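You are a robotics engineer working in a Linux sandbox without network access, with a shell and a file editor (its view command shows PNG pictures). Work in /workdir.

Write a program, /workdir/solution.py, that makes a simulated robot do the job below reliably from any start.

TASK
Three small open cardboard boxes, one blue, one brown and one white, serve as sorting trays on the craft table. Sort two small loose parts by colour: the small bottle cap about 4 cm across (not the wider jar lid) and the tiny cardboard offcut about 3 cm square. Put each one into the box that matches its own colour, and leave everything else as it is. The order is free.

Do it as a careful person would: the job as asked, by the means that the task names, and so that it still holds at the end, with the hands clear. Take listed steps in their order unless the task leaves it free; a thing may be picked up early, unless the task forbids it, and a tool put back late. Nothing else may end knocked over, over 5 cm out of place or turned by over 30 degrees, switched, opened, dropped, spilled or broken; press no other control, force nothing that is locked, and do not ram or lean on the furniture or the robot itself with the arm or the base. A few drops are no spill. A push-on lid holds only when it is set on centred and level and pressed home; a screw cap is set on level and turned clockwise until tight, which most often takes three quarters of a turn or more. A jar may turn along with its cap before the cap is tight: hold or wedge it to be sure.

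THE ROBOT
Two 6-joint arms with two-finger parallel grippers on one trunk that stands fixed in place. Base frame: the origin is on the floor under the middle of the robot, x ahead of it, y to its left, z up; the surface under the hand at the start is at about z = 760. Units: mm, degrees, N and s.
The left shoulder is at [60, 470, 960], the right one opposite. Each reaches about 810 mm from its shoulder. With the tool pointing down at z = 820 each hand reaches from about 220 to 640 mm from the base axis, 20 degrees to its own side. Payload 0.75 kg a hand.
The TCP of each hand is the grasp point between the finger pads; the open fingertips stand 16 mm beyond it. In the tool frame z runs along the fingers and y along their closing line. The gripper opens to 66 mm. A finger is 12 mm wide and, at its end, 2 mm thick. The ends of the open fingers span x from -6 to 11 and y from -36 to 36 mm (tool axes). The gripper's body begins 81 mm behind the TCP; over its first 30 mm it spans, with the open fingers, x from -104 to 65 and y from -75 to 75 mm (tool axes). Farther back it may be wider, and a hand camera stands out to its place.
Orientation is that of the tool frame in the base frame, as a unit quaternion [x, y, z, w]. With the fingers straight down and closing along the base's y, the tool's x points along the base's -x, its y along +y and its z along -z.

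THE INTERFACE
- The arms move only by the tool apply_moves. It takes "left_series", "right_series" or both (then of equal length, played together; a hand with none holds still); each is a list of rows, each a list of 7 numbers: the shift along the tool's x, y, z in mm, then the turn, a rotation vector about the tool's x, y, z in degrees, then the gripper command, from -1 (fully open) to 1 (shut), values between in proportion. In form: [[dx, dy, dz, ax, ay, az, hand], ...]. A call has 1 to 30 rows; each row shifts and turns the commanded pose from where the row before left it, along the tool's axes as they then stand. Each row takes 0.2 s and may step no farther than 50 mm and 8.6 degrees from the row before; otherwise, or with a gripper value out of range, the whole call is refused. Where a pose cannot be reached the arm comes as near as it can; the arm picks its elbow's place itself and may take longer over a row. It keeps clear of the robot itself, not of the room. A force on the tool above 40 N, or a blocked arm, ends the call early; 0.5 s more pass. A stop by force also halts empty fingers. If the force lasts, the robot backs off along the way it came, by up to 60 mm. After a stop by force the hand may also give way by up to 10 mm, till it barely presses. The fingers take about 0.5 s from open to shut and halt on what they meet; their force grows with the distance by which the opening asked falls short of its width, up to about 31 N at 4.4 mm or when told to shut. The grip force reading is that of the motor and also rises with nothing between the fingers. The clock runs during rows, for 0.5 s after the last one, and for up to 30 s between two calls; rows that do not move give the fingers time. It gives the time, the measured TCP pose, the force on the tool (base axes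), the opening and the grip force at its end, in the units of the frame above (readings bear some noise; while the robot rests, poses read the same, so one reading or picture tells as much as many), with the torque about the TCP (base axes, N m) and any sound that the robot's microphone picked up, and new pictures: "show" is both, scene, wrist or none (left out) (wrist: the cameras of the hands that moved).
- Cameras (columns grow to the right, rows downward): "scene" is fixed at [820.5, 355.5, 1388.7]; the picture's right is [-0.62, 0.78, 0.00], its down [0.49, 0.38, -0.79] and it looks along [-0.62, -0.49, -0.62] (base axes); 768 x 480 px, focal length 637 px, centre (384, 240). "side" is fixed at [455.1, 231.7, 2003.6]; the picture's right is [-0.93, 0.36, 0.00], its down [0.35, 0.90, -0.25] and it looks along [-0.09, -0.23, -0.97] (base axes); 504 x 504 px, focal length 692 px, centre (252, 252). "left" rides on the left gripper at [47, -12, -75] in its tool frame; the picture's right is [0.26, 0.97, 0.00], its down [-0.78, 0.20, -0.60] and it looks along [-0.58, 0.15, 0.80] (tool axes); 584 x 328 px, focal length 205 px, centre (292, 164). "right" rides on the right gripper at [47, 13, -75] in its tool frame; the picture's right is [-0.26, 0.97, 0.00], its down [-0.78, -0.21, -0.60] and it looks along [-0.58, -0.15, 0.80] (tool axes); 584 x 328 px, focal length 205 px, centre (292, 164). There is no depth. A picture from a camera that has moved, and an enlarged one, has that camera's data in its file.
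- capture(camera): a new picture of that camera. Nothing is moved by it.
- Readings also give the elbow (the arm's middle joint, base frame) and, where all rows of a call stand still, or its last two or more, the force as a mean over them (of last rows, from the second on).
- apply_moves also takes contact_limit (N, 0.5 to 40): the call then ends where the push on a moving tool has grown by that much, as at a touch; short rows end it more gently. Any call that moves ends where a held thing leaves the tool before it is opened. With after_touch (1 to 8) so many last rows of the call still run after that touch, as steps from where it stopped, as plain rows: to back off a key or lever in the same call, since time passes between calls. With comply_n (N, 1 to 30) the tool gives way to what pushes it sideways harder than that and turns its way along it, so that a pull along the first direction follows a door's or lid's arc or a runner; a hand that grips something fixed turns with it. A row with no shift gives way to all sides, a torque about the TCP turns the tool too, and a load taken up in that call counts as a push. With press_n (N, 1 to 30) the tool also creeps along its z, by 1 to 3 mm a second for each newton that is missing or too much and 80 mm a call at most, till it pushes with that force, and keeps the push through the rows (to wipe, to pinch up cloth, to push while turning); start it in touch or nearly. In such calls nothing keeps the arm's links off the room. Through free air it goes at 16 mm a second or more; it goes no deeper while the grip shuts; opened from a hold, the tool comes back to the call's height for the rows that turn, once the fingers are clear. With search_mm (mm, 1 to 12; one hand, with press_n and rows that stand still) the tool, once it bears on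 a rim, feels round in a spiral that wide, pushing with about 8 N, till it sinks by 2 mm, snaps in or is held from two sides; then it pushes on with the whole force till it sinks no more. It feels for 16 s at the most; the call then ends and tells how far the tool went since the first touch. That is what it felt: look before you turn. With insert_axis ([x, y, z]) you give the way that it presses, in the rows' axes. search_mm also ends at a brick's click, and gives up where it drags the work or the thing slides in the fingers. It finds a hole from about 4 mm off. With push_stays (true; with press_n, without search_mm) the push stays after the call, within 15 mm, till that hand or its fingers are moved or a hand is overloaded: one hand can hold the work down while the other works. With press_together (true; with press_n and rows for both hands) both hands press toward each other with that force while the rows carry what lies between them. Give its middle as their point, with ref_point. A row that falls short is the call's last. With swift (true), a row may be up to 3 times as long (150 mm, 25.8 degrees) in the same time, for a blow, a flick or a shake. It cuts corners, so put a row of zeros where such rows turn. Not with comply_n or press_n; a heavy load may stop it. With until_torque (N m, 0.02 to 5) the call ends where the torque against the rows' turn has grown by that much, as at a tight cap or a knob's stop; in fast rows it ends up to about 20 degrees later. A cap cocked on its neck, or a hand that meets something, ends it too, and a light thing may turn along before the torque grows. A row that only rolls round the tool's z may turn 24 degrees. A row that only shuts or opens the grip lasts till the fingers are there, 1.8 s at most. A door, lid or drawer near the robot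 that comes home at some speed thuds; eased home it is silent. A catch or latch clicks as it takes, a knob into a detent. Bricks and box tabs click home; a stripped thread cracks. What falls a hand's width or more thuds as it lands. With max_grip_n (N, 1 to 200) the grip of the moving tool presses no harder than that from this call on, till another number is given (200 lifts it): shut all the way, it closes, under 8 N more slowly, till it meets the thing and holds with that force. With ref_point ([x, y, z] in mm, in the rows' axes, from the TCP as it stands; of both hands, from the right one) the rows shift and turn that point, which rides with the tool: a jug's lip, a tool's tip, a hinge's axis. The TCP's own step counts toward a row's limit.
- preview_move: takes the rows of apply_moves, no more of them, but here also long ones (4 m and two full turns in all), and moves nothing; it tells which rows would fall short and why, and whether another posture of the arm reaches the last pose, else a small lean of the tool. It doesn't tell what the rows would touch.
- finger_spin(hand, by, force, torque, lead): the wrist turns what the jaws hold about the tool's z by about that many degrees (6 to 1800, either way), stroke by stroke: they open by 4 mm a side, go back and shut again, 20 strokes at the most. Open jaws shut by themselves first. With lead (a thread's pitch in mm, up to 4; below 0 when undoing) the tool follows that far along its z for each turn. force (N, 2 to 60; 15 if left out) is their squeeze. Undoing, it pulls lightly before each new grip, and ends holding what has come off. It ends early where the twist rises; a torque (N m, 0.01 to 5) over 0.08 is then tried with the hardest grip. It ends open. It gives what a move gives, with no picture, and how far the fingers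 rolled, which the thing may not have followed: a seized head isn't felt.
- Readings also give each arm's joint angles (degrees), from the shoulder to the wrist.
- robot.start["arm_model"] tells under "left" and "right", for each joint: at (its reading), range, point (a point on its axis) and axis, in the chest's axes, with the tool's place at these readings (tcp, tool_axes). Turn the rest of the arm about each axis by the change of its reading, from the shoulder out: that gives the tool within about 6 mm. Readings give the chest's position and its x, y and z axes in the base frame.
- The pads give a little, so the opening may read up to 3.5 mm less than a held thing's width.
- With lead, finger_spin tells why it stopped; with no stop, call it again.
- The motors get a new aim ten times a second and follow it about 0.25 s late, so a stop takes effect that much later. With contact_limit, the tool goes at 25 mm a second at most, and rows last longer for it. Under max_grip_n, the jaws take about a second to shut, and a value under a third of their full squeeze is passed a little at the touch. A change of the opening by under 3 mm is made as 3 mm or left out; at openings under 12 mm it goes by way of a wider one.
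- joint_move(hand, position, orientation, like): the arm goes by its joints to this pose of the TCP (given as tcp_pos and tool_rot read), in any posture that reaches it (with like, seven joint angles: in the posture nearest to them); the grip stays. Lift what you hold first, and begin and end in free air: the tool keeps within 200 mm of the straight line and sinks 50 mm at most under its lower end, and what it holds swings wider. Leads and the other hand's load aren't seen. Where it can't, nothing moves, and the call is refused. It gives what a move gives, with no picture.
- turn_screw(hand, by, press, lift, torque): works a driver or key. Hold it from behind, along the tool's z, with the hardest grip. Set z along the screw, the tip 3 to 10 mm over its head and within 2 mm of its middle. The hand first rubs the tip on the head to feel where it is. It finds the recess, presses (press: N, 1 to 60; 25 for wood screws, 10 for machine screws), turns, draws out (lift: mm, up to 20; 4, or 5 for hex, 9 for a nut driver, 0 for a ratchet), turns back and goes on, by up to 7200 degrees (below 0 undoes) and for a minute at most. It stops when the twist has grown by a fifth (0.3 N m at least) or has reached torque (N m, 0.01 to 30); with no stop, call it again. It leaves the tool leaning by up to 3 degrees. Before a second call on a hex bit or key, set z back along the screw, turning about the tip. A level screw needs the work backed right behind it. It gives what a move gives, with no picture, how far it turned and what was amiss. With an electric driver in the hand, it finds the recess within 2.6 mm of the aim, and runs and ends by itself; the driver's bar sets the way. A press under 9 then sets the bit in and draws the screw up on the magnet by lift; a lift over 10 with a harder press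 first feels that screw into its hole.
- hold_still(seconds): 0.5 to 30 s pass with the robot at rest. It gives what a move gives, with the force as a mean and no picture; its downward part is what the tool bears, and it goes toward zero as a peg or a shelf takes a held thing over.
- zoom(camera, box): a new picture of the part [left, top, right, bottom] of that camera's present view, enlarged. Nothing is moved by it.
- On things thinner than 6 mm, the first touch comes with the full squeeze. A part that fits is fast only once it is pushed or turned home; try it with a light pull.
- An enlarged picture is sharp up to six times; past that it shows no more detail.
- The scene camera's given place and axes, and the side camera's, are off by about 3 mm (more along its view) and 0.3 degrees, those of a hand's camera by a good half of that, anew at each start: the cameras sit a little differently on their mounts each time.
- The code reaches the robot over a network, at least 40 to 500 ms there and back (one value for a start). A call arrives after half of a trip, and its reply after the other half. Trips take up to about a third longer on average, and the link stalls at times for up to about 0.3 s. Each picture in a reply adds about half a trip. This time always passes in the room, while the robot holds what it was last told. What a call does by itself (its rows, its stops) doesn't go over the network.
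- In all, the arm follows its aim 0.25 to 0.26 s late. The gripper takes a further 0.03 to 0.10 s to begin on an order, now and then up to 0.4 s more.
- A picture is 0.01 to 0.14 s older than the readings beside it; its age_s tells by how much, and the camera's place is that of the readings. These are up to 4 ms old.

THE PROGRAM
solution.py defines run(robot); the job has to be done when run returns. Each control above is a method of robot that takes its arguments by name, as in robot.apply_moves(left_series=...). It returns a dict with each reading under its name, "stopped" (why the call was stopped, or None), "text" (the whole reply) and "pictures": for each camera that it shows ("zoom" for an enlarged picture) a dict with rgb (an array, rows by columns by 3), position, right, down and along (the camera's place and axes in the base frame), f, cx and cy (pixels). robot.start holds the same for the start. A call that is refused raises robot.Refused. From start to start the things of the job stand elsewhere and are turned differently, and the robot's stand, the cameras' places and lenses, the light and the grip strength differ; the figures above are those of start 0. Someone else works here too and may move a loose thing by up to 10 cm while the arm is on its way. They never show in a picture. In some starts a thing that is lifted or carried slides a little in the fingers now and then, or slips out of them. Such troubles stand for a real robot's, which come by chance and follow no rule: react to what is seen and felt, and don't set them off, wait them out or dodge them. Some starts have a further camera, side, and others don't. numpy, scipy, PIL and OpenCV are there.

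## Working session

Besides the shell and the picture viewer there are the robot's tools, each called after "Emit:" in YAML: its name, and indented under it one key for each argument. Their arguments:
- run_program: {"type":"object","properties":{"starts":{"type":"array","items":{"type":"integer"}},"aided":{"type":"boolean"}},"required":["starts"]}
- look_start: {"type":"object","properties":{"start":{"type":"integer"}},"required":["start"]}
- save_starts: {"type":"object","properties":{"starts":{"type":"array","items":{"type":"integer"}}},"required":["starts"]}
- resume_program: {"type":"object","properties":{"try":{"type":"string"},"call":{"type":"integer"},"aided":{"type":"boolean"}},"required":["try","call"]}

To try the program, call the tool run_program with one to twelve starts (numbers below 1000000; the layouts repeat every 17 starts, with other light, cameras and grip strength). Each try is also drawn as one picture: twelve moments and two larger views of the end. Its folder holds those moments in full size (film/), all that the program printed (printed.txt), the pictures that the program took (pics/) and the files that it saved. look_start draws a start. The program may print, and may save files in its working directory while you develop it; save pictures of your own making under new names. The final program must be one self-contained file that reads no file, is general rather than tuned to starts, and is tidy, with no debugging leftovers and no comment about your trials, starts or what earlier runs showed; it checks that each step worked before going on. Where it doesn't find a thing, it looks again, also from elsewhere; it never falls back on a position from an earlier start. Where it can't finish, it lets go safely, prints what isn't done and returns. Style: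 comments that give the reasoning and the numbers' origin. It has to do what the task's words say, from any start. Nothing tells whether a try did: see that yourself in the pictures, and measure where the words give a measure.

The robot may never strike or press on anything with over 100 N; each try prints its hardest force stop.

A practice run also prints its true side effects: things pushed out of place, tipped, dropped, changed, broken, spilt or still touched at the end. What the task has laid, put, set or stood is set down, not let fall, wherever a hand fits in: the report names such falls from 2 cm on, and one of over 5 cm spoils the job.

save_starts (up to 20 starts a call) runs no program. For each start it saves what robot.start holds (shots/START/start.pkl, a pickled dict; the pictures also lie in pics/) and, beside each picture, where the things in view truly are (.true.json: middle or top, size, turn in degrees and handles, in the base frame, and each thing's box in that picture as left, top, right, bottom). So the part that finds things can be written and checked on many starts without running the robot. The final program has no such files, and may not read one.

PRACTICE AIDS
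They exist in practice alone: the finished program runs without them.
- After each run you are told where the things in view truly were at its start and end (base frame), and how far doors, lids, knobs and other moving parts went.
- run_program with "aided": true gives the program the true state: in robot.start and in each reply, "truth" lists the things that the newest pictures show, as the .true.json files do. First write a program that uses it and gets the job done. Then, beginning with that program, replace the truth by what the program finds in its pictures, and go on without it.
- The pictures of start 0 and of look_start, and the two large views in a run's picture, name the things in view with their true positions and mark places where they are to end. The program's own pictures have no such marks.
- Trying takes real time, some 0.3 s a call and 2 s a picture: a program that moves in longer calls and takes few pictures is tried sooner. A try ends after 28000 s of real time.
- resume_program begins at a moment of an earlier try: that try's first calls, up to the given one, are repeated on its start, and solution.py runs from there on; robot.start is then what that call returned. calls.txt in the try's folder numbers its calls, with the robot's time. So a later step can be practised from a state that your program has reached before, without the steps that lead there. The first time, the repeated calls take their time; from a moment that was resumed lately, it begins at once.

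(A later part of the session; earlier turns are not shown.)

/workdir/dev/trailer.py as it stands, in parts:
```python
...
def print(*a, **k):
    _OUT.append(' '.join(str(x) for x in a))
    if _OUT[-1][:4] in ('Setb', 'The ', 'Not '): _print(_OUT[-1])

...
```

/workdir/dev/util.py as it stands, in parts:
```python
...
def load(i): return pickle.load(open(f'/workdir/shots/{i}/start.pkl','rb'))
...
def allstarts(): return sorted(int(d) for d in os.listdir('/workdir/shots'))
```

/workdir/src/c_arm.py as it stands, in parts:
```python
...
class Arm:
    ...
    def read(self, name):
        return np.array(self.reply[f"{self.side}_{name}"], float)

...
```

Emit:
run_program:
  starts: [204,208,211,213,214,218,220]
  aided: true

```text
start 204: the program ran to its end; ended at 220 s after 114 calls; force stops 0; side effects: none; picture: runs/013_start204/film.png
truly, at the start (base frame, mm): lid middle [370.0, -150.0, 768.0], turned -90.0 degrees; blue cardboard box middle [543.0, -20.0, 785.0], turned -86.0 degrees; cardboard offcut middle [401.0, 4.0, 762.0], turned 73.0 degrees; brown cardboard box middle [496.0, 107.0, 785.0], turned -105.0 degrees; white cardboard box middle [470.0, -300.0, 795.0], turned -90.0 degrees; smooth cardboard piece middle [654.0, -59.0, 762.0], turned 179.0 degrees; ribbed cardboard piece middle [662.0, -33.0, 766.0], turned -165.0 degrees
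truly, at the end (base frame, mm): lid middle [555.0, 0.0, 772.0], turned 108.0 degrees; blue cardboard box middle [545.0, -18.0, 785.0], turned -87.0 degrees; cardboard offcut middle [491.0, 109.0, 766.0], turned 79.0 degrees; brown cardboard box middle [495.0, 108.0, 785.0], turned -105.0 degrees; white cardboard box middle [470.0, -300.0, 795.0], turned -90.0 degrees; narrow card strip middle [527.0, 474.0, 761.0], turned -94.0 degrees; lid middle [585.0, 335.0, 767.0], turned -90.0 degrees; narrow card strip middle [555.0, 480.0, 761.0], turned -87.0 degrees; blue cardboard drawer middle [657.0, -426.0, 852.0], slid to 0.0 (shut 0.0, open 82.0); yellow cardboard drawer middle [657.0, -515.0, 852.0], slid to 0.0 (shut 0.0, open 82.0)
truly, parts that move: blue cardboard drawer slides from 0 (shut) to 82 (open) mm: 0 at the start, 0 to 0 on the way, 0 at the end; white cardboard drawer slides from 0 (shut) to 82 (open) mm: 0 at the start, 0 to 0 on the way, 0 at the end; yellow cardboard drawer slides from 0 (shut) to 82 (open) mm: 0 at the start, 0 to 0 on the way, 0 at the end
The cap is in the blue box.
The offcut is in the brown box.

start 208: the program ran to its end; ended at 172 s after 111 calls; force stops 0; side effects: none; picture: runs/013_start208/film.png
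truly, at the start (base frame, mm): lid middle [370.0, -150.0, 768.0], turned -90.0 degrees; blue cardboard box middle [478.0, -104.0, 785.0], turned -61.0 degrees; cardboard offcut middle [286.0, 120.0, 762.0], turned -58.0 degrees; brown cardboard box middle [458.0, 73.0, 785.0], turned 111.0 degrees; white cardboard box middle [470.0, -300.0, 795.0], turned -90.0 degrees; lid middle [585.0, 335.0, 767.0], turned -90.0 degrees; smooth cardboard piece middle [654.0, -59.0, 762.0], turned 179.0 degrees; ribbed cardboard piece middle [662.0, -33.0, 766.0], turned -165.0 degrees
truly, at the end (base frame, mm): lid middle [478.0, -104.0, 772.0], turned -60.0 degrees; blue cardboard box middle [480.0, -103.0, 785.0], turned -61.0 degrees; cardboard offcut middle [460.0, 73.0, 766.0], turned -66.0 degrees; brown cardboard box middle [458.0, 75.0, 785.0], turned 111.0 degrees; white cardboard box middle [470.0, -300.0, 795.0], turned -90.0 degrees; narrow card strip middle [527.0, 474.0, 761.0], turned -94.0 degrees; lid middle [585.0, 335.0, 767.0], turned -90.0 degrees; narrow card strip middle [555.0, 480.0, 761.0], turned -87.0 degrees; blue cardboard drawer middle [657.0, -426.0, 852.0], slid to 0.0 (shut 0.0, open 82.0); yellow cardboard drawer middle [657.0, -515.0, 852.0], slid to 0.0 (shut 0.0, open 82.0)
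truly, parts that move: blue cardboard drawer slides from 0 (shut) to 82 (open) mm: 0 at the start, 0 to 0 on the way, 0 at the end; yellow cardboard drawer slides from 0 (shut) to 82 (open) mm: 0 at the start, 0 to 0 on the way, 0 at the end; white cardboard drawer slides from 0 (shut) to 82 (open) mm: 0 at the start, 0 to 0 on the way, 0 at the end
The cap is in the blue box.
The offcut is in the brown box.

start 211: the program ran to its end; ended at 150 s after 96 calls; force stops 0; side effects: none; picture: runs/013_start211/film.png
truly, at the start (base frame, mm): lid middle [370.0, -50.0, 768.0], turned -90.0 degrees; blue cardboard box middle [468.0, -56.0, 785.0], turned -128.0 degrees; cardboard offcut middle [341.0, 123.0, 762.0], turned 177.0 degrees; brown cardboard box middle [482.0, 103.0, 785.0], turned 147.0 degrees; white cardboard box middle [470.0, -200.0, 795.0], turned -90.0 degrees; blue cardboard drawer middle [657.0, -325.0, 852.0], slid to 0.0 (shut 0.0, open 82.0); smooth cardboard piece middle [654.0, 41.0, 762.0], turned 179.0 degrees
truly, at the end (base frame, mm): lid middle [472.0, -53.0, 772.0], turned -127.0 degrees; blue cardboard box middle [467.0, -57.0, 785.0], turned -128.0 degrees; cardboard offcut middle [488.0, 97.0, 766.0], turned -123.0 degrees; brown cardboard box middle [482.0, 103.0, 785.0], turned 147.0 degrees; white cardboard box middle [470.0, -200.0, 795.0], turned -90.0 degrees; lid middle [585.0, 435.0, 767.0], turned -90.0 degrees; yellow cardboard drawer middle [657.0, -415.0, 852.0], slid to 0.0 (shut 0.0, open 82.0); blue cardboard drawer middle [657.0, -325.0, 852.0], slid to 0.0 (shut 0.0, open 82.0); narrow card strip middle [527.0, 574.0, 761.0], turned -94.0 degrees; red cardboard drawer middle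 [657.0, -505.0, 852.0], slid to 0.0 (shut 0.0, open 82.0); cardboard drawer organiser middle [665.0, -415.0, 829.0], turned -90.0 degrees; narrow card strip middle [555.0, 580.0, 761.0], turned -87.0 degrees
truly, parts that move: blue cardboard drawer slides from 0 (shut) to 82 (open) mm: 0 at the start, 0 to 0 on the way, 0 at the end; yellow cardboard drawer slides from 0 (shut) to 82 (open) mm: 0 at the start, 0 to 0 on the way, 0 at the end; red cardboard drawer slides from 0 (shut) to 82 (open) mm: 0 at the start, 0 to 0 on the way, 0 at the end; white cardboard drawer slides from 0 (shut) to 82 (open) mm: 0 at the start, 0 to 0 on the way, 0 at the end; green cardboard drawer slides from 0 (shut) to 82 (open) mm: 0 at the start, 0 to 0 on the way, 0 at the end
The cap is in the blue box.
The offcut is in the brown box.

start 213: the program ran to its end; ended at 166 s after 102 calls; force stops 0; side effects: none; picture: runs/013_start213/film.png
truly, at the start (base frame, mm): lid middle [370.0, -150.0, 768.0], turned -90.0 degrees; blue cardboard box middle [502.0, -97.0, 785.0], turned 163.0 degrees; cardboard offcut middle [415.0, 129.0, 762.0], turned 6.0 degrees; brown cardboard box middle [433.0, 54.0, 785.0], turned -102.0 degrees; white cardboard box middle [470.0, -300.0, 795.0], turned -90.0 degrees; smooth cardboard piece middle [654.0, -59.0, 762.0], turned 179.0 degrees; ribbed cardboard piece middle [662.0, -33.0, 766.0], turned -165.0 degrees; lid middle [585.0, 335.0, 767.0], turned -90.0 degrees
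truly, at the end (base frame, mm): lid middle [502.0, -95.0, 772.0], turned -17.0 degrees; blue cardboard box middle [504.0, -95.0, 785.0], turned 163.0 degrees; cardboard offcut middle [429.0, 51.0, 766.0], turned -99.0 degrees; brown cardboard box middle [435.0, 55.0, 785.0], turned -101.0 degrees; white cardboard box middle [470.0, -300.0, 795.0], turned -90.0 degrees; lid middle [585.0, 335.0, 767.0], turned -90.0 degrees; blue cardboard drawer middle [657.0, -425.0, 852.0], slid to 0.0 (shut 0.0, open 82.0); yellow cardboard drawer middle [657.0, -515.0, 852.0], slid to 0.0 (shut 0.0, open 82.0)
truly, parts that move: yellow cardboard drawer slides from 0 (shut) to 82 (open) mm: 0 at the start, 0 to 0 on the way, 0 at the end; blue cardboard drawer slides from 0 (shut) to 82 (open) mm: 0 at the start, 0 to 0 on the way, 0 at the end; white cardboard drawer slides from 0 (shut) to 82 (open) mm: 0 at the start, 0 to 0 on the way, 0 at the end
The cap is in the blue box.
The offcut is in the brown box.

start 214: the program ran to its end; ended at 271 s after 161 calls; force stops 0; side effects: none; picture: runs/013_start214/film.png
truly, at the start (base frame, mm): lid middle [320.0, -100.0, 768.0], turned -90.0 degrees; blue cardboard box middle [469.0, -85.0, 785.0], turned 72.0 degrees; cardboard offcut middle [290.0, 115.0, 762.0], turned 94.0 degrees; brown cardboard box middle [412.0, 53.0, 785.0], turned -117.0 degrees; white cardboard box middle [420.0, -250.0, 795.0], turned -90.0 degrees; ribbed cardboard piece middle [612.0, 17.0, 766.0], turned -165.0 degrees; smooth cardboard piece middle [604.0, -9.0, 762.0], turned 179.0 degrees; blue cardboard drawer middle [607.0, -376.0, 852.0], slid to 0.0 (shut 0.0, open 82.0)
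truly, at the end (base frame, mm): lid middle [472.0, -83.0, 772.0], turned -93.0 degrees; blue cardboard box middle [470.0, -84.0, 785.0], turned 72.0 degrees; cardboard offcut middle [417.0, 51.0, 766.0], turned 63.0 degrees; brown cardboard box middle [414.0, 55.0, 785.0], turned -117.0 degrees; white cardboard box middle [420.0, -250.0, 795.0], turned -90.0 degrees; blue cardboard drawer middle [607.0, -376.0, 852.0], slid to 0.0 (shut 0.0, open 82.0); yellow cardboard drawer middle [607.0, -465.0, 852.0], slid to 0.0 (shut 0.0, open 82.0); cardboard drawer organiser middle [615.0, -465.0, 829.0], turned -90.0 degrees; red cardboard drawer middle [607.0, -555.0, 852.0], slid to 0.0 (shut 0.0, open 82.0); white cardboard drawer middle [607.0, -376.0, 787.0], slid to 0.0 (shut 0.0, open 82.0); green cardboard drawer middle [607.0, -465.0, 787.0], slid to 0.0 (shut 0.0, open 82.0); glue jar middle [640.0, 385.0, 794.0], turned -90.0 degrees
truly, parts that move: blue cardboard drawer slides from 0 (shut) to 82 (open) mm: 0 at the start, 0 to 0 on the way, 0 at the end; yellow cardboard drawer slides from 0 (shut) to 82 (open) mm: 0 at the start, 0 to 0 on the way, 0 at the end; white cardboard drawer slides from 0 (shut) to 82 (open) mm: 0 at the start, 0 to 0 on the way, 0 at the end; red cardboard drawer slides from 0 (shut) to 82 (open) mm: 0 at the start, 0 to 0 on the way, 0 at the end; green cardboard drawer slides from 0 (shut) to 82 (open) mm: 0 at the start, 0 to 0 on the way, 0 at the end; brown cardboard drawer slides from 0 (shut) to 82 (open) mm: 0 at the start, 0 to 0 on the way, 0 at the end
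The cap is in the blue box.
The offcut is in the brown box.

start 218: the program ran to its end; ended at 185 s after 108 calls; force stops 0; side effects: none; picture: runs/013_start218/film.png
truly, at the start (base frame, mm): lid middle [420.0, -100.0, 768.0], turned -90.0 degrees; blue cardboard box middle [520.0, -37.0, 785.0], turned 14.0 degrees; cardboard offcut middle [373.0, 104.0, 762.0], turned -117.0 degrees; brown cardboard box middle [458.0, 96.0, 785.0], turned -13.0 degrees; white cardboard box middle [520.0, -250.0, 795.0], turned -90.0 degrees; smooth cardboard piece middle [704.0, -9.0, 762.0], turned 179.0 degrees
truly, at the end (base frame, mm): lid middle [546.0, -27.0, 772.0], turned -166.0 degrees; blue cardboard box middle [524.0, -35.0, 785.0], turned 14.0 degrees; cardboard offcut middle [525.0, 85.0, 766.0], turned 77.0 degrees; brown cardboard box middle [511.0, 78.0, 785.0], turned -16.0 degrees; white cardboard box middle [520.0, -250.0, 795.0], turned -90.0 degrees
truly, parts that move: blue cardboard drawer slides from 0 (shut) to 82 (open) mm: 0 at the start, 0 to 0 on the way, 0 at the end; white cardboard drawer slides from 0 (shut) to 82 (open) mm: 0 at the start, 0 to 0 on the way, 0 at the end
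Setback: the brown box has been moved
The cap is in the blue box.
The offcut is in the brown box.

start 220: the program ran to its end; ended at 193 s after 122 calls; force stops 0; side effects: none; picture: runs/013_start220/film.png
truly, at the start (base frame, mm): lid middle [370.0, -150.0, 768.0], turned -90.0 degrees; blue cardboard box middle [415.0, -48.0, 785.0], turned -37.0 degrees; cardboard offcut middle [282.0, 92.0, 762.0], turned -133.0 degrees; brown cardboard box middle [464.0, 124.0, 785.0], turned 107.0 degrees; white cardboard box middle [470.0, -300.0, 795.0], turned -90.0 degrees
truly, at the end (base frame, mm): lid middle [509.0, -21.0, 772.0], turned -23.0 degrees; blue cardboard box middle [506.0, -27.0, 785.0], turned -36.0 degrees; cardboard offcut middle [469.0, 118.0, 766.0], turned -161.0 degrees; brown cardboard box middle [466.0, 120.0, 785.0], turned 107.0 degrees; white cardboard box middle [470.0, -300.0, 795.0], turned -90.0 degrees; narrow card strip middle [527.0, 474.0, 761.0], turned -94.0 degrees; lid middle [585.0, 335.0, 767.0], turned -90.0 degrees; narrow card strip middle [555.0, 480.0, 761.0], turned -87.0 degrees; blue cardboard drawer middle [657.0, -426.0, 852.0], slid to 0.0 (shut 0.0, open 82.0); yellow cardboard drawer middle [657.0, -515.0, 852.0], slid to 0.0 (shut 0.0, open 82.0)
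truly, parts that move: yellow cardboard drawer slides from 0 (shut) to 82 (open) mm: 0 at the start, 0 to 0 on the way, 0 at the end; white cardboard drawer slides from 0 (shut) to 82 (open) mm: 0 at the start, 0 to 0 on the way, 0 at the end; blue cardboard drawer slides from 0 (shut) to 82 (open) mm: 0 at the start, 0 to 0 on the way, 0 at the end
Setback: the blue box has been moved
The cap is in the blue box.
The offcut is in the brown box.
```

View /workdir/runs/013_start218/film.png

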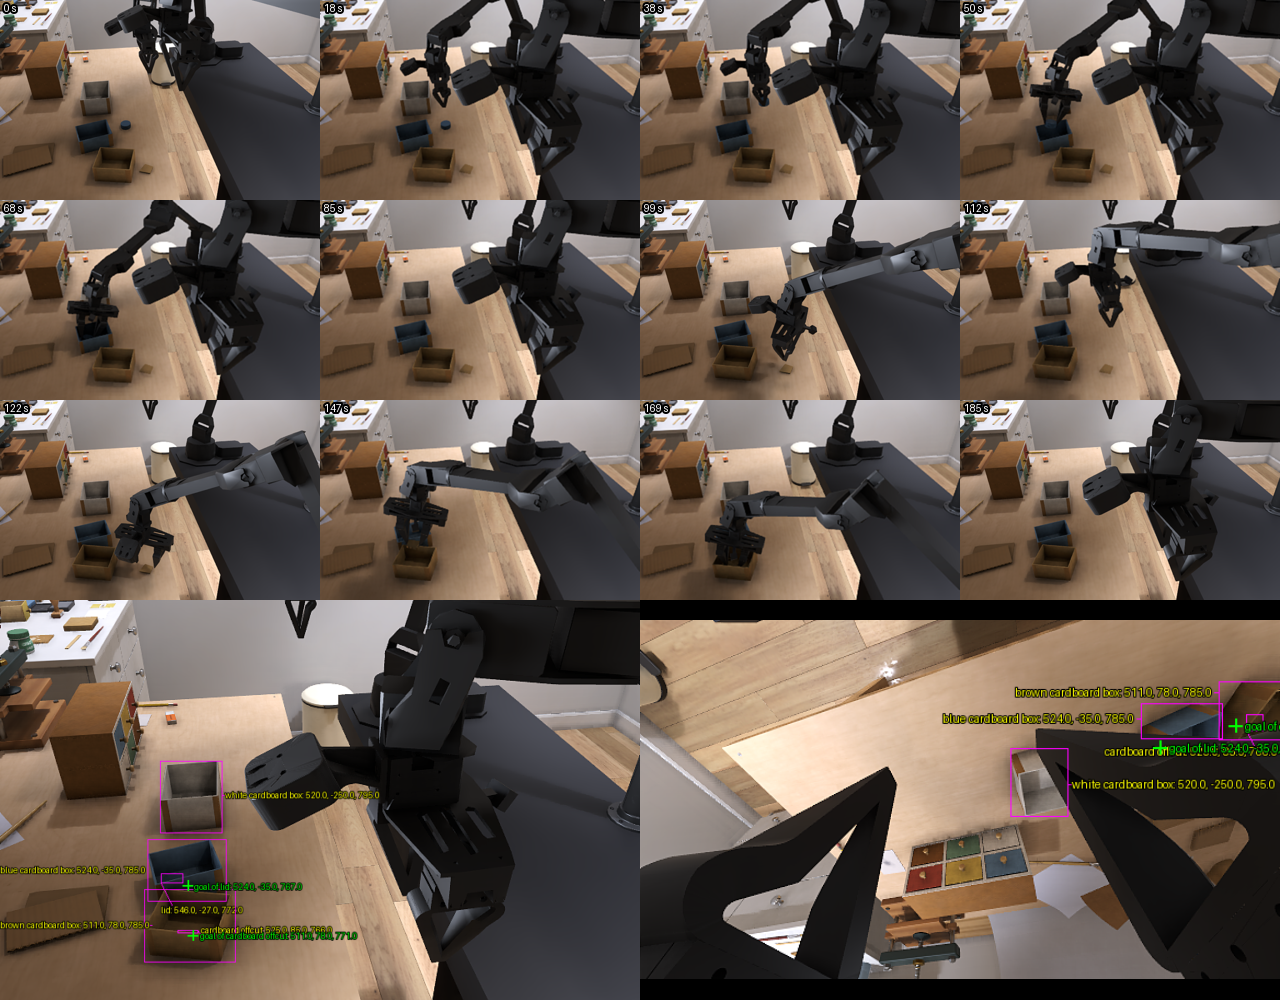

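```bash
cd /workdir && grep -v "^  mv" runs/013_start214/dev.txt | cut -c1-220; for d in runs/013_*; do echo $d; cat $d/printed.txt | head -5; done
```

```text
search_table view cap/bl [347.  -93.5] 0.0 s0.05 0.1s
search_table view off/br [289. 114.] 87.0 s0.04 1.3s
SURVEY ['box/bl [467.  -83.5] 72.9 s0.88', 'box/br [410.4  53.4] 63.0 s0.78'] 8.5s
LOOK#5 [-1.3  0.2 -0.9] [ 0.5  1.  -0.3] sd[1.1 1.8 1.4] ['box/bl [467.  -83.5] 73.0 s1.00', 'box/wh [ 420.5 -249.4] 90.9 s0.94'] 1.6s
search_table view cap/bl None 0.0 s0.00 0.0s
search_floor view cap/bl None 0.0 s0.00 0.0s
search_floor view cap/bl None 0.0 s0.00 0.1s
LOOK#7 [-0.8 -0.3 -1. ] [-1.6 -1.  -0.3] sd[0.5 0.7 0.6] ['box/bl [467.8 -83.6] 72.9 s1.00', 'box/wh [ 420.5 -248.9] 90.6 s0.90', 'box/br [409.8  53.1] 63.1 s0.89'] 0.9s
search_table view cap/bl None 0.0 s0.00 0.0s
search_floor view cap/bl None 0.0 s0.00 0.0s
search_floor view cap/bl None 0.0 s0.00 0.1s
search_floor view cap/bl None 0.0 s0.00 0.1s
LOOK#10 [-0.9 -0.3 -1.1] [-1.5 -0.7 -0.1] sd[0.5 0.6 0.6] ['box/bl [467.7 -83.5] 72.9 s0.96', 'box/wh [ 420.6 -249. ] 90.6 s0.96'] 1.1s
search_table view cap/bl None 0.0 s0.00 0.0s
search_floor view cap/bl None 0.0 s0.00 0.0s
search_floor view cap/bl None 0.0 s0.00 0.1s
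LOOK#13 [2.1 2.3 0.7] [1.  6.6 1.8] sd[1.  0.9 0.8] ['box/bl [467.8 -83.9] 72.8 s0.94', 'box/br [409.7  53. ] 63.2 s1.00'] 0.8s
search_table view cap/bl None 0.0 s0.00 0.0s
search_floor view cap/bl None 0.0 s0.00 0.0s
search_floor view cap/bl None 0.0 s0.00 0.0s
LOOK#17 [-1.  -0.4 -1.1] [ 0.9 -1.4  0.3] sd[0.6 0.6 0.6] ['box/bl [467.5 -83.7] 72.8 s0.91', 'box/wh [ 420.2 -248.9] 90.7 s0.56'] 0.7s
search_table view cap/bl [319.8 -99.8] 0.0 s0.77 0.0s
search_floor view cap/bl None 0.0 s0.00 0.0s
search_floor view cap/bl None 0.0 s0.00 0.1s
LOOK#20 [-1.  -0.4 -1. ] [ 0.4 -1.8  0.1] sd[0.6 0.6 0.5] ['box/bl [467.6 -84. ] 72.9 s1.00', 'box/wh [ 420.1 -249. ] 90.6 s0.95', 'box/br [409.7  53.4] 63.2 s0.93'] 1.1s
search_table view cap/bl [ 319.4 -100.2] 0.0 s0.86 0.0s
search_floor view cap/bl None 0.0 s0.00 0.1s
search_floor view cap/bl None 0.0 s0.00 0.2s
search_floor view cap/bl None 0.0 s0.00 0.1s
plan_release left plan [464.6 -81.  774.1][-17.1 -32.   -8. ] o41 c40.3 0.9s
plan_release right plan [458.6 -81.  766.4][-17.1  -4.    0. ] o41 c3.9 0.3s
plan_grasp left plan [ 319.4 -100.2  765. ][-40. -20.   0.] o58 c4.4 0.0s
plan_grasp right plan [ 319.4 -100.2  765. ][0. 0. 0.] o58 c0.0 0.0s
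plan_grasp right plan [ 319.4 -100.2  765. ][0. 0. 0.] o58 c0.0 0.0s
LOOK#22 [-1.  -0.3 -1. ] [ 0.2 -1.1  0.2] sd[0.6 0.6 0.6] ['box/bl [467.7 -84.2] 72.7 s0.90'] 0.8s
search_table view cap/bl [319.7 -99.9] 0.0 s0.82 0.0s
plan_grasp right plan [319.7 -99.9 765. ][0. 0. 0.] o58 c0.0 0.0s
OPEN 58.0 58.0
WATCH 0.9s
LOOK#26 [-1.  -0.3 -0.9] [-0.3 -0.8  0.4] sd[0.6 0.6 0.7] ['box/bl [467.8 -84.3] 72.6 s0.92'] 0.6s
search_table view cap/bl [319.2 -99.7] 0.0 s0.78 0.0s
WATCH 0.7s
LOOK#31 [-1.  -0.3 -0.8] [-1.  -0.8  0.4] sd[0.6 0.5 0.7] ['box/bl [467.9 -84.3] 72.5 s0.96'] 0.7s
search_table view cap/bl [ 319.4 -100.2] 0.0 s0.76 0.0s
LOWER False [ 319.6 -100.1  765.7][ 0.2 -0.5 -0. ] goal [ 319.4 -100.2  765. ][0. 0. 0.]
SHUT 32.8 15.8 [ 318.3 -101.1  763.5][ 0.2  0.  -0.3]
plan_release right plan [467.9 -84.3 768.9][-17.5  -8.    0. ] o40 c2.9 0.1s
WATCH 1.0s
LOOK#41 [-0.8 -0.4 -1.4] [-2.8  0.6  0.3] sd[0.5 0.6 0.7] ['box/bl [466.4 -84.1] 72.6 s0.84', 'box/wh [ 425.4 -249.3] 90.3 s0.64'] 0.8s
plan_release right plan [466.4 -84.1 768.9][-17.4  -8.    0. ] o40 c2.0 0.1s
WATCH 0.9s
LOOK#47 [-0.8 -0.4 -1.3] [-3.   0.7  0.2] sd[0.6 0.6 0.7] ['box/bl [466.5 -84.2] 72.5 s0.94'] 0.6s
plan_release right plan [466.5 -84.2 768.9][-17.5  -8.    0. ] o40 c2.0 0.1s
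LOWER True [468.6 -81.8 768.9][-17.6  -7.6  -0. ] goal [466.5 -84.2 768.9][-17.5  -8.    0. ]
OPEN 39.4 39.6
OPEN 66.0 66.0
LOOK#65 [-0.8 -0.4 -1.4] [-4.8 -0.3  0.2] sd[0.5 0.5 0.6] ['box/bl [466.1 -83.5] 72.4 s0.92', 'box/wh [ 426.3 -249.7] 89.9 s0.79'] 0.7s
search_floor view cap/bl [466.1 -83.5] 0.0 s1.00 0.0s
search_table view cap/bl [466.1 -83.5] 0.0 s0.00 0.0s
search_table view off/br [290.5 115.5] 3.0 s0.03 0.5s
SURVEY ['box/bl [466.1 -83.5] 72.4 s0.92', 'box/br [409.7  53.4] 63.2 s0.93', 'box/wh [ 426.3 -249.7] 89.9 s0.79'] 7.5s
LOOK#69 [-1.  -0.4 -1.2] [-3.1 -1.3 -0.4] sd[0.5 0.6 0.6] ['box/bl [467.4 -83.2] 72.5 s0.95', 'box/wh [ 418.1 -249.7] 90.1 s1.00'] 0.8s
search_table view off/br None 0.0 s0.00 0.0s
search_floor view off/br None 0.0 s0.00 0.1s
search_floor view off/br None 0.0 s0.00 0.3s
LOOK#71 [-0.8 -0.4 -1.2] [-1.5 -1.7 -0.1] sd[0.5 0.6 0.6] ['box/bl [469.3 -83. ] 72.6 s1.00', 'box/wh [ 417.2 -249.7] 90.2 s0.86', 'box/br [408.7  53.2] 63.1 s1.00'] 0.7s
search_table view off/br None 0.0 s0.00 0.1s
search_floor view off/br None 0.0 s0.00 0.1s
search_floor view off/br None 0.0 s0.00 0.1s
search_floor view off/br None 0.0 s0.00 0.1s
LOOK#73 [-0.9 -0.3 -1.3] [-2.7 -2.4 -0.4] sd[0.6 0.7 0.6] ['box/bl [468.8 -82.7] 72.4 s0.57', 'box/wh [ 418.1 -249.8] 90.2 s0.88'] 1.0s
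search_table view off/br None 0.0 s0.00 0.1s
search_floor view off/br None 0.0 s0.00 0.1s
search_floor view off/br None 0.0 s0.00 0.2s
LOOK#75 [-1.  -0.5 -1.4] [-3.  -1.1  0. ] sd[0.5 0.6 0.5] ['box/bl [468.  -82.8] 72.5 s0.93', 'box/wh [ 418.5 -249.6] 90.3 s1.00', 'box/br [409.   52.8] 63.3 s0.56'] 0.7s
search_table view off/br None 0.0 s0.00 0.1s
search_floor view off/br None 0.0 s0.00 0.1s
search_floor view off/br None 0.0 s0.00 0.1s
search_floor view off/br None 0.0 s0.00 0.1s
LOOK#79 [2.2 2.3 0.8] [0.3 6.3 1.8] sd[0.8 0.8 0.7] ['box/bl [468.2 -83.2] 72.6 s0.88', 'box/br [408.8  53.2] 63.2 s1.00'] 0.7s
search_table view off/br None 0.0 s0.00 0.2s
search_floor view off/br None 0.0 s0.00 0.1s
search_floor view off/br None 0.0 s0.00 0.1s
LOOK#84 [-1.1 -0.3 -1.4] [-2.1 -1.3 -0.6] sd[0.5 0.7 0.6] ['box/bl [468.4 -83.1] 72.4 s0.90', 'box/wh [ 418.2 -249.6] 90.2 s1.00'] 0.7s
search_table view off/br [ 566.1 -401.7] 3.0 s0.09 0.6s
search_floor view off/br None 0.0 s0.00 0.2s
search_floor view off/br None 0.0 s0.00 0.1s
LOOK#86 [-1.2 -0.4 -1.3] [ 0.2 -1.  -0.1] sd[0.6 0.6 0.6] ['box/bl [467.7 -83.1] 72.4 s0.88', 'box/wh [ 418.2 -249.5] 90.2 s0.62'] 0.9s
search_table view off/br None 0.0 s0.00 0.0s
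search_floor view off/br None 0.0 s0.00 0.1s
search_floor view off/br None 0.0 s0.00 0.1s
LOOK#88 [-1.  -0.5 -1.2] [-3.2 -1.1  0.4] sd[0.5 0.6 0.5] ['box/bl [467.2 -82.2] 72.6 s1.00', 'box/wh [ 418.1 -249.4] 90.3 s0.95', 'box/br [410.5  51.8] 63.1 s0.78'] 0.9s
search_table view off/br None 0.0 s0.00 0.2s
search_floor view off/br None 0.0 s0.00 0.1s
search_floor view off/br None 0.0 s0.00 0.1s
search_floor view off/br None 0.0 s0.00 0.1s
LOOK#90 [-0.9 -0.5 -1.2] [-4.6 -0.6 -0.3] sd[0.5 0.7 0.6] ['box/bl [467.5 -82.4] 72.7 s1.00', 'box/wh [ 418.1 -249.3] 90.5 s1.00'] 0.6s
search_table view off/br None 0.0 s0.00 0.3s
search_floor view off/br None 0.0 s0.00 0.1s
search_floor view off/br None 0.0 s0.00 0.1s
LOOK#95 [-0.9 -0.5 -1.2] [-4.6 -0.6 -0.3] sd[0.5 0.7 0.6] [] 0.6s
search_table view off/br None 0.0 s0.00 0.5s
LOOK#97 [-0.9 -0.5 -1.2] [-2.  -1.5 -0.4] sd[0.6 0.6 0.7] ['box/wh [ 417.5 -249. ] 90.3 s0.96'] 0.7s
search_table view off/br None 0.0 s0.00 0.0s
search_floor view off/br None 0.0 s0.00 0.1s
LOOK#100 [-1.  -0.4 -1.2] [-2.5 -1.2 -0.4] sd[0.6 0.6 0.6] ['box/bl [467.5 -82.3] 72.6 s0.94', 'box/wh [ 417.7 -249.2] 90.2 s0.84'] 0.6s
search_table view off/br None 0.0 s0.00 0.0s
search_floor view off/br None 0.0 s0.00 0.1s
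search_floor view off/br None 0.0 s0.00 0.1s
LOOK#102 [-1.2 -0.4 -1.2] [-3.1 -0.3 -0.6] sd[0.6 0.7 0.6] ['box/bl [467.4 -82.4] 72.4 s0.86', 'box/wh [ 417.9 -249.2] 90.2 s0.90'] 0.7s
search_table view off/br [ 593.8 -339. ] 0.0 s0.09 0.5s
search_floor view off/br None 0.0 s0.00 0.1s
search_floor view off/br None 0.0 s0.00 0.1s
LOOK#104 [-1.2 -0.4 -1.2] [-3.1 -0.3 -0.6] sd[0.6 0.7 0.6] [] 0.6s
search_table view off/br [ 674.2 -344.5] 63.0 s0.16 0.8s
LOOK#108 [2.2 2.1 0.8] [1.5 6.6 2.2] sd[0.9 0.7 0.7] ['box/br [410.1  51.8] 63.1 s1.00'] 0.7s
search_table view off/br [288. 114.] 0.0 s0.77 0.1s
search_floor view off/br None 0.0 s0.00 0.1s
LOOK#110 [2.2 2.1 0.8] [0.5 6.7 1.9] sd[1.  0.8 0.8] ['box/br [410.3  51.7] 63.1 s0.86'] 0.6s
search_table view off/br [288.8 114.6] 3.0 s0.77 0.1s
search_floor view off/br None 0.0 s0.00 0.1s
plan_release left plan [410.3  51.7 765.2][-26.9   0.    0. ] o36 c2.1 0.1s
plan_release right plan [416.3  72.7 770. ][-26.9   0.   20. ] o36 c8.3 0.7s
plan_grasp left plan [288.8 114.6 760. ][3. 0. 0.] o52 c0.5 0.0s
plan_grasp right plan [288.8 114.6 762. ][-87.  20.   0.] o52 c4.9 0.0s
plan_grasp left plan [288.8 114.6 760. ][3. 0. 0.] o52 c0.5 0.0s
LOOK#112 [2.1 2.  0.8] [0.9 7.1 1.5] sd[1.  0.8 0.8] ['box/br [410.2  51.7] 63.0 s0.86'] 0.8s
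search_table view off/br [288.  114.6] 3.0 s0.79 0.1s
plan_grasp left plan [288.  114.6 760. ][3. 0. 0.] o52 c0.1 0.0s
OPEN 52.5 52.0
WATCH 0.8s
LOOK#116 [2.1 2.  0.8] [1.4 7.7 1.2] sd[1.  0.9 0.9] ['box/br [410.1  51.6] 63.1 s0.64'] 1.5s
search_table view off/br [288.  114.6] 0.0 s0.81 0.1s
WATCH 1.0s
LOOK#119 [2.  2.  0.8] [2.5 8.2 0.6] sd[1.  0.9 0.9] ['box/br [410.   51.5] 63.0 s0.71'] 0.9s
search_table view off/br [288.8 114.6] 3.0 s0.81 0.1s
LOWER True [287.5 114.5 759.2][3.  0.3 0. ] goal [288.8 114.6 760. ][3. 0. 0.]
SHUT 28.4 15.1 [288.1 115.6 759. ][3.  0.  0.2]
plan_release left plan [410.   51.5 763.2][-27.   0.   0.] o35 c2.0 0.1s
WATCH 0.8s
LOOK#133 [1.9 2.2 0.8] [ 1.9  6.4 -0.2] sd[1.1 0.8 0.8] ['box/br [410.2  51.9] 63.2 s0.95'] 0.8s
plan_release left plan [410.2  51.9 763.2][-26.8   0.    0. ] o35 c1.1 0.0s
WATCH 0.9s
LOOK#137 [1.9 2.2 0.9] [1.9 6.9 0.1] sd[1.1 0.8 0.8] ['box/br [410.3  51.8] 63.1 s0.94'] 0.7s
plan_release left plan [410.3  51.8 763.2][-26.9   0.    0. ] o35 c1.1 0.0s
LOWER True [413.4  48.  762.3][-27.1   0.2   0.4] goal [410.3  51.8 763.2][-26.9   0.    0. ]
OPEN 35.4 35.6
OPEN 66.0 66.0
LOOK#159 [1.7 2.3 0.9] [ 0.5  5.2 -0.3] sd[1.1 0.8 0.8] ['box/br [410.6  52.2] 63.1 s0.94'] 0.8s
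search_floor view off/br [413.6  48.2] 65.0 s1.00 0.1s
search_table view cap/bl [466.1 -83.5] 0.0 s0.00 0.0s
search_table view off/br [413.6  48.2] 65.0 s0.00 0.1s
SURVEY ['box/bl [467.4 -82.4] 72.4 s0.86', 'box/br [410.6  52.2] 63.1 s0.94', 'box/wh [ 417.9 -249.2] 90.2 s0.90'] 5.7s
The cap is in the blue box.
The offcut is in the brown box.
runs/013_start204
The cap is in the blue box.
The offcut is in the brown box.
runs/013_start208
The cap is in the blue box.
The offcut is in the brown box.
runs/013_start211
The cap is in the blue box.
The offcut is in the brown box.
runs/013_start213
The cap is in the blue box.
The offcut is in the brown box.
runs/013_start214
The cap is in the blue box.
The offcut is in the brown box.
runs/013_start218
Setback: the brown box has been moved
The cap is in the blue box.
The offcut is in the brown box.
runs/013_start220
Setback: the blue box has been moved
The cap is in the blue box.
The offcut is in the brown box.
```

```bash
cd /workdir && ls runs/013_start214/pics | head -8; python3 - <<'E'
import pickle,cv2,numpy as np,glob
ims=[]
for d in sorted(glob.glob('runs/013_*'))[:6]:
    for n,k,r in pickle.load(open(d+'/log.pkl','rb')):
        if n=='capture' and k['camera']=='scene':
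            im=r['pictures']['scene']['rgb'][...,::-1].copy(); cv2.putText(im,d[5:],(5,20),0,0.6,(0,255,255),2); ims.append(im); break
cv2.imwrite('/tmp/a.png',np.vstack([np.hstack(ims[i:i+2]) for i in (0,2,4)]))
E
```

```text
000_left.json
000_left.png
000_right.json
000_right.png
000_scene.json
000_scene.png
000_side.json
000_side.png
```

View /tmp/a.png

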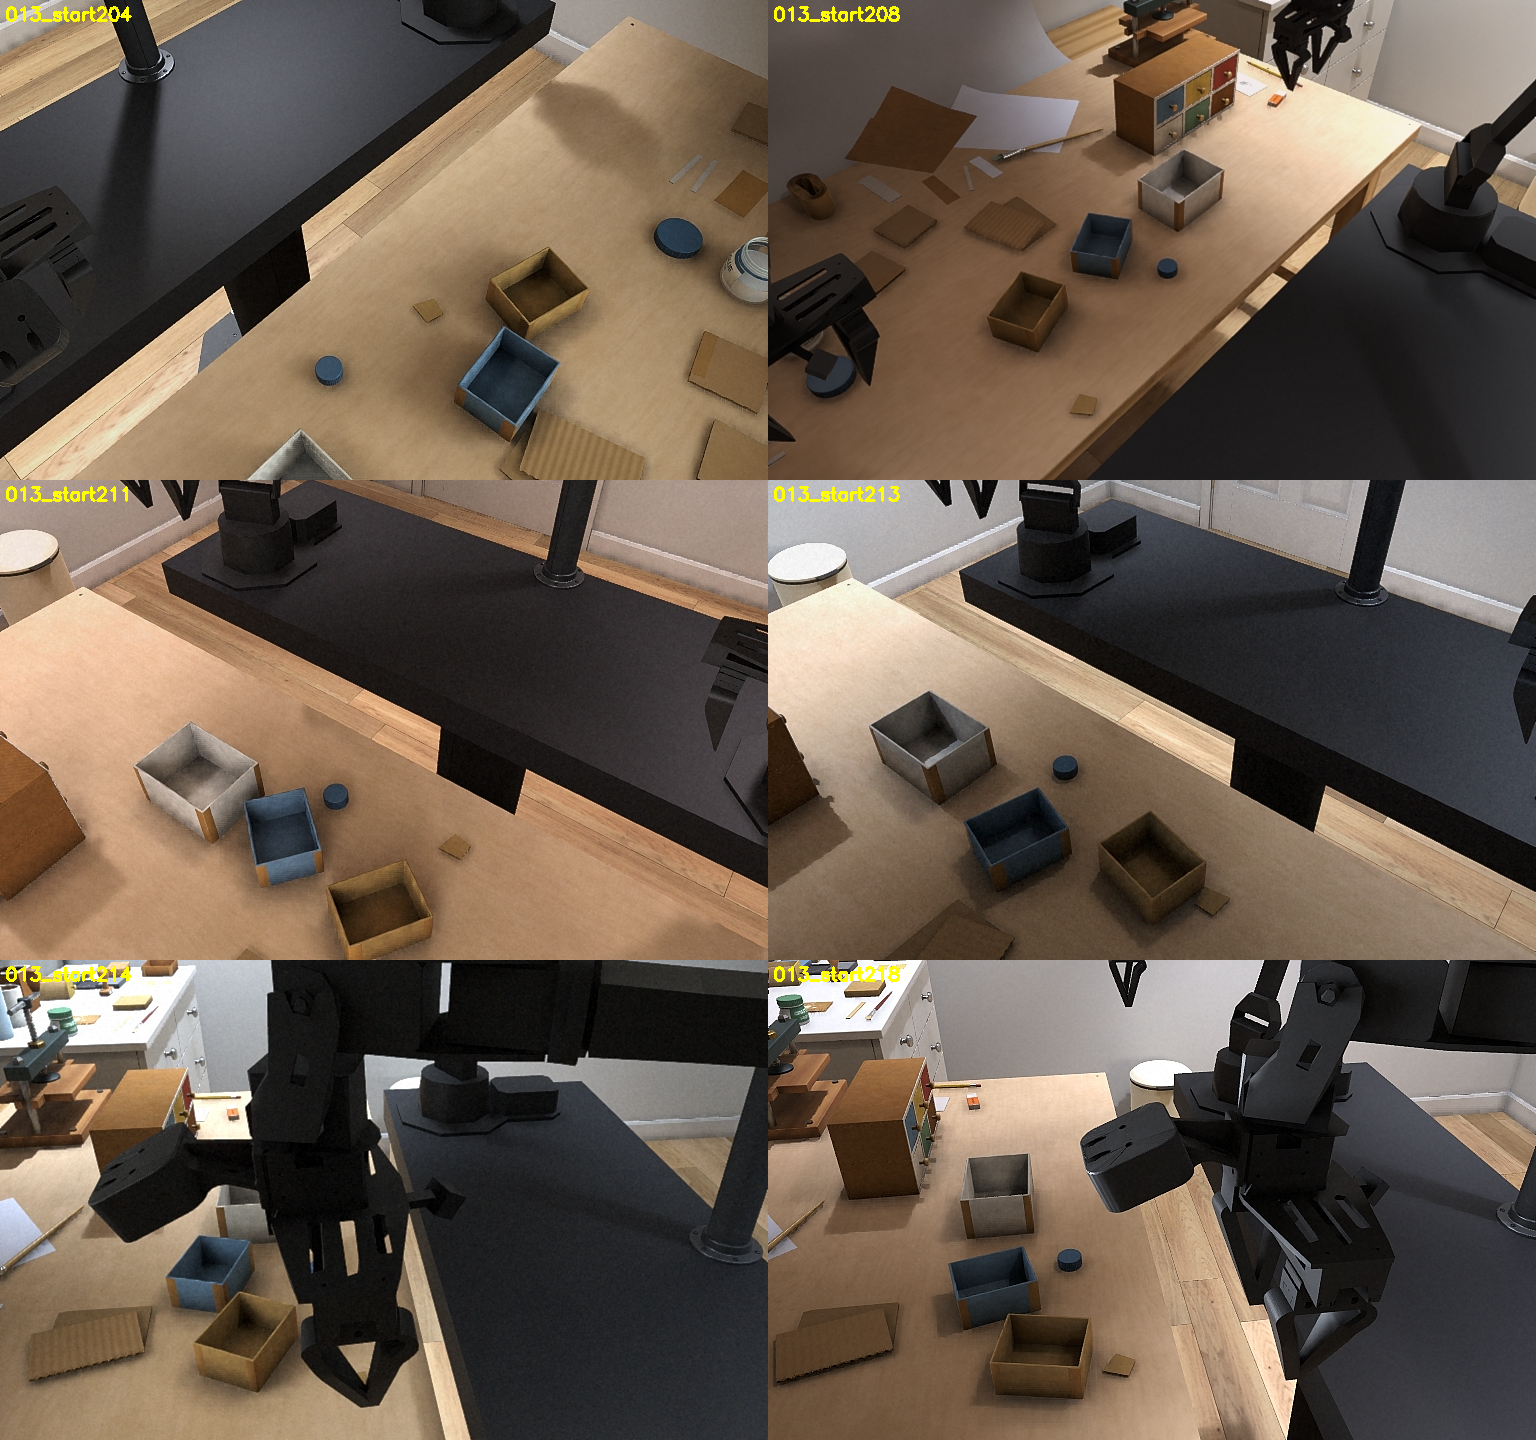

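```bash
cd /workdir && cat dev/util.py && python3 - <<'E'
import sys; sys.path.insert(0,'dev')
from util import *
np.set_printoptions(precision=2,suppress=True,linewidth=200)
for s in range(34):
    p=load(s)['pictures']['scene']; print(s,np.round(p['position']),np.array(p['along']),round(p['f']))
E
```

```text
import pickle,json,numpy as np,cv2
def load(i): return pickle.load(open(f'/workdir/shots/{i}/start.pkl','rb'))
def truth(i):
    out={}
    for c in ['scene','side','left','right']:
        try: t=json.load(open(f'/workdir/shots/{i}/pics/000_{c}.true.json'))
        except Exception: continue
        for o in t['things']:
            n=o['name']
            if n=='lid': n='cap' if o['size'][0]<50 else 'jarlid'
            out[n]=o
    return out
def proj(p,X):
    d=np.asarray(X,float)-p['position']
    z=d@p['along']
    return np.stack([p['cx']+p['f']*(d@p['right'])/z,p['cy']+p['f']*(d@p['down'])/z],-1)
def corners(o):
    c=np.array(o['centre']);s=np.array(o['size'])/2;a=np.radians(o['yaw'])
    R=np.array([[np.cos(a),-np.sin(a),0],[np.sin(a),np.cos(a),0],[0,0,1]])
    return np.array([c+R@(s*[i,j,k]) for k in(-1,1) for i,j in((-1,-1),(1,-1),(1,1),(-1,1))])
ED=[(0,1),(1,2),(2,3),(3,0),(4,5),(5,6),(6,7),(7,4),(0,4),(1,5),(2,6),(3,7)]
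def draw(p,t,scale=1,names=('cap','cardboard offcut','blue cardboard box','brown cardboard box','white cardboard box')):
    im=cv2.resize(p['rgb'],None,fx=scale,fy=scale,interpolation=cv2.INTER_CUBIC)
    for n in names:
        if n not in t: continue
        u=proj(p,corners(t[n]))*scale
        for a,b in ED: cv2.line(im,tuple((u[a]*16).astype(int)),tuple((u[b]*16).astype(int)),(0,255,0),1,cv2.LINE_AA,4)
    return im
def rect(p,x0,x1,y0,y1,z,s,img=None):
    X,Y=np.meshgrid(np.arange(x0,x1,s),np.arange(y1,y0,-s))
    u=proj(p,np.stack([X,Y,np.full_like(X,z,dtype=float)],-1)).astype(np.float32)-0.5
    return cv2.remap(p['rgb'] if img is None else img,u[...,0],u[...,1],cv2.INTER_LINEAR)
import os
def allstarts(): return sorted(int(d) for d in os.listdir('/workdir/shots'))
0 [ 820.  356. 1389.] [-0.62 -0.49 -0.62] 637
1 [ 907.  404. 1361.] [-0.67 -0.51 -0.54] 659
2 [ 845. -337. 1332.] [-0.66  0.48 -0.58] 579
3 [ 821. -194. 1452.] [-0.65  0.26 -0.72] 556
4 [ 565. -547. 1442.] [-0.33  0.64 -0.69] 620
5 [-167.  526. 1381.] [ 0.53 -0.65 -0.54] 659
6 [ 790. -284. 1397.] [-0.65  0.4  -0.65] 608
7 [ 872.  195. 1407.] [-0.69 -0.28 -0.66] 612
8 [ 657.  548. 1405.] [-0.43 -0.66 -0.61] 659
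9 [ 884.  655. 1634.] [-0.48 -0.59 -0.64] 659
10 [1013. -123. 1777.] [-0.63  0.11 -0.77] 659
11 [ 657.  539. 1382.] [-0.39 -0.7  -0.59] 659
12 [ 750.  -44. 1546.] [-0.58  0.03 -0.81] 567
13 [ -96. -333. 1476.] [ 0.56  0.5  -0.67] 659
14 [ 774.  -22. 1548.] [-0.54  0.02 -0.84] 580
15 [ 822. -130. 1471.] [-0.63  0.22 -0.75] 568
16 [ 770. -392. 1312.] [-0.63  0.54 -0.56] 611
17 [ 936. -128. 1376.] [-0.75  0.18 -0.64] 579
18 [ 667. -547. 1446.] [-0.42  0.61 -0.68] 513
19 [ 842.   19. 1497.] [-0.66  0.03 -0.75] 608
20 [ 829. -119. 1473.] [-0.66  0.15 -0.74] 580
21 [ 663.  241. 1582.] [-0.42 -0.38 -0.83] 659
22 [ 644. -286. 1492.] [-0.43  0.46 -0.78] 600
23 [ 757. -454. 1806.] [-0.42  0.42 -0.8 ] 659
24 [ 773.  251. 1491.] [-0.57 -0.32 -0.76] 622
25 [ 960.  149. 1388.] [-0.74 -0.18 -0.65] 639
26 [ 877. -254. 1411.] [-0.67  0.32 -0.67] 550
27 [ 636. -426. 1479.] [-0.44  0.49 -0.75] 589
28 [ 800. -426. 1398.] [-0.54  0.53 -0.65] 581
29 [ 838. -275. 1406.] [-0.65  0.35 -0.67] 583
30 [ 786.  224. 1421.] [-0.66 -0.3  -0.69] 642
31 [ 860. -122. 1466.] [-0.64  0.16 -0.75] 589
32 [ -95. -463. 1375.] [ 0.55  0.64 -0.53] 648
33 [ 743.  -70. 1518.] [-0.59  0.13 -0.8 ] 595
```

```bash
cd /workdir && cat > dev/t21.py <<'E'
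import sys,glob; sys.path.insert(0,'dev')
from util import *
exec(''.join(open(f).read() for f in sorted(glob.glob('src/[a-e]_*.py'))))
np.set_printoptions(precision=2,suppress=True,linewidth=200)
eyes={}
for s in allstarts(): eyes[s]=np.array(load(s)['pictures']['scene']['position'])
for d in glob.glob('runs/*_start*'):
    try: eyes[int(d.split('start')[1])]=np.array(json.load(open(d+'/pics/000_scene.json'))['position'])
    except Exception as e: print(d,e)
pickle.dump(eyes,open('/tmp/eyes.pkl','wb'))
E_=np.array(list(eyes.values()))
print(len(E_)); print(np.round(E_[np.argsort(np.arctan2(E_[:,1],E_[:,0]-400))]).astype(int).tolist())
print(load(0)['arm_model']['left'])
E
python3 dev/t21.py
```

```text
84
[[-96, -333, 1476], [-179, -400, 1347], [-95, -463, 1375], [-10, -394, 1492], [236, -600, 1355], [565, -547, 1442], [667, -547, 1446], [636, -426, 1479], [861, -746, 1502], [662, -360, 1510], [757, -454, 1806], [662, -309, 1540], [644, -286, 1492], [754, -384, 1360], [800, -426, 1398], [770, -392, 1312], [994, -473, 1667], [845, -337, 1332], [790, -284, 1397], [798, -288, 1328], [995, -420, 1699], [987, -403, 1669], [865, -312, 1398], [838, -275, 1406], [868, -255, 1439], [877, -254, 1411], [905, -246, 1403], [821, -194, 1452], [910, -229, 1460], [750, -147, 1574], [822, -130, 1471], [829, -119, 1473], [860, -122, 1466], [936, -128, 1376], [1004, -124, 1387], [743, -70, 1518], [1013, -123, 1777], [745, -61, 1575], [750, -44, 1546], [782, -45, 1551], [911, -56, 1385], [774, -22, 1548], [919, -1, 1385], [842, 19, 1497], [869, 32, 1460], [753, 26, 1557], [877, 38, 1447], [800, 60, 1477], [854, 70, 1484], [715, 64, 1565], [960, 149, 1388], [811, 128, 1507], [812, 158, 1409], [872, 185, 1402], [872, 195, 1407], [903, 223, 1378], [786, 224, 1421], [822, 272, 1386], [773, 251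, 1491], [855, 350, 1347], [907, 404, 1361], [748, 284, 1452], [820, 356, 1389], [773, 319, 1469], [792, 348, 1416], [663, 241, 1582], [870, 431, 1808], [767, 356, 1443], [779, 404, 1424], [920, 564, 1719], [810, 469, 1302], [884, 655, 1634], [772, 559, 1334], [657, 539, 1382], [657, 548, 1405], [586, 480, 1458], [596, 615, 1315], [419, 649, 1346], [318, 680, 1405], [313, 653, 1330], [286, 527, 1454], [-167, 526, 1381], [-88, 382, 1506], [-109, 374, 1471]]
{'at': [50.52, 10.51, 0.0, 70.22, 0.02, 99.8, 50.34], 'range': [[-175.0, 175.0], [-104.0, 70.0], [0.0, 0.0], [2.0, 178.0], [-175.0, 175.0], [-105.0, 126.0], [-175.0, 175.0]], 'point': [[60.0, 470.0, -48.0], [60.0, 470.0, 0.0], [60.0, 470.0, 0.0], [132.0, 382.6, 284.1], [257.5, 230.2, 316.3], [320.3, 154.0, 332.4], [319.7, 154.8, 227.7]], 'axis': [[0.0, 0.0, -1.0], [0.7718, 0.6358, 0.0], [0.0, 0.0, 0.0], [0.7718, 0.6358, 0.0], [-0.6275, 0.7617, -0.1611], [0.7719, 0.6358, -0.0003], [0.0061, -0.007, 1.0]], 'slides': [False, False, False, False, False, False, False], 'tcp': [319.1, 155.4, 132.7], 'tool_axes': [[-1.0, 0.0024, 0.0054], [0.0024, 1.0, 0.0069], [-0.0054, 0.007, -1.0]]}
```

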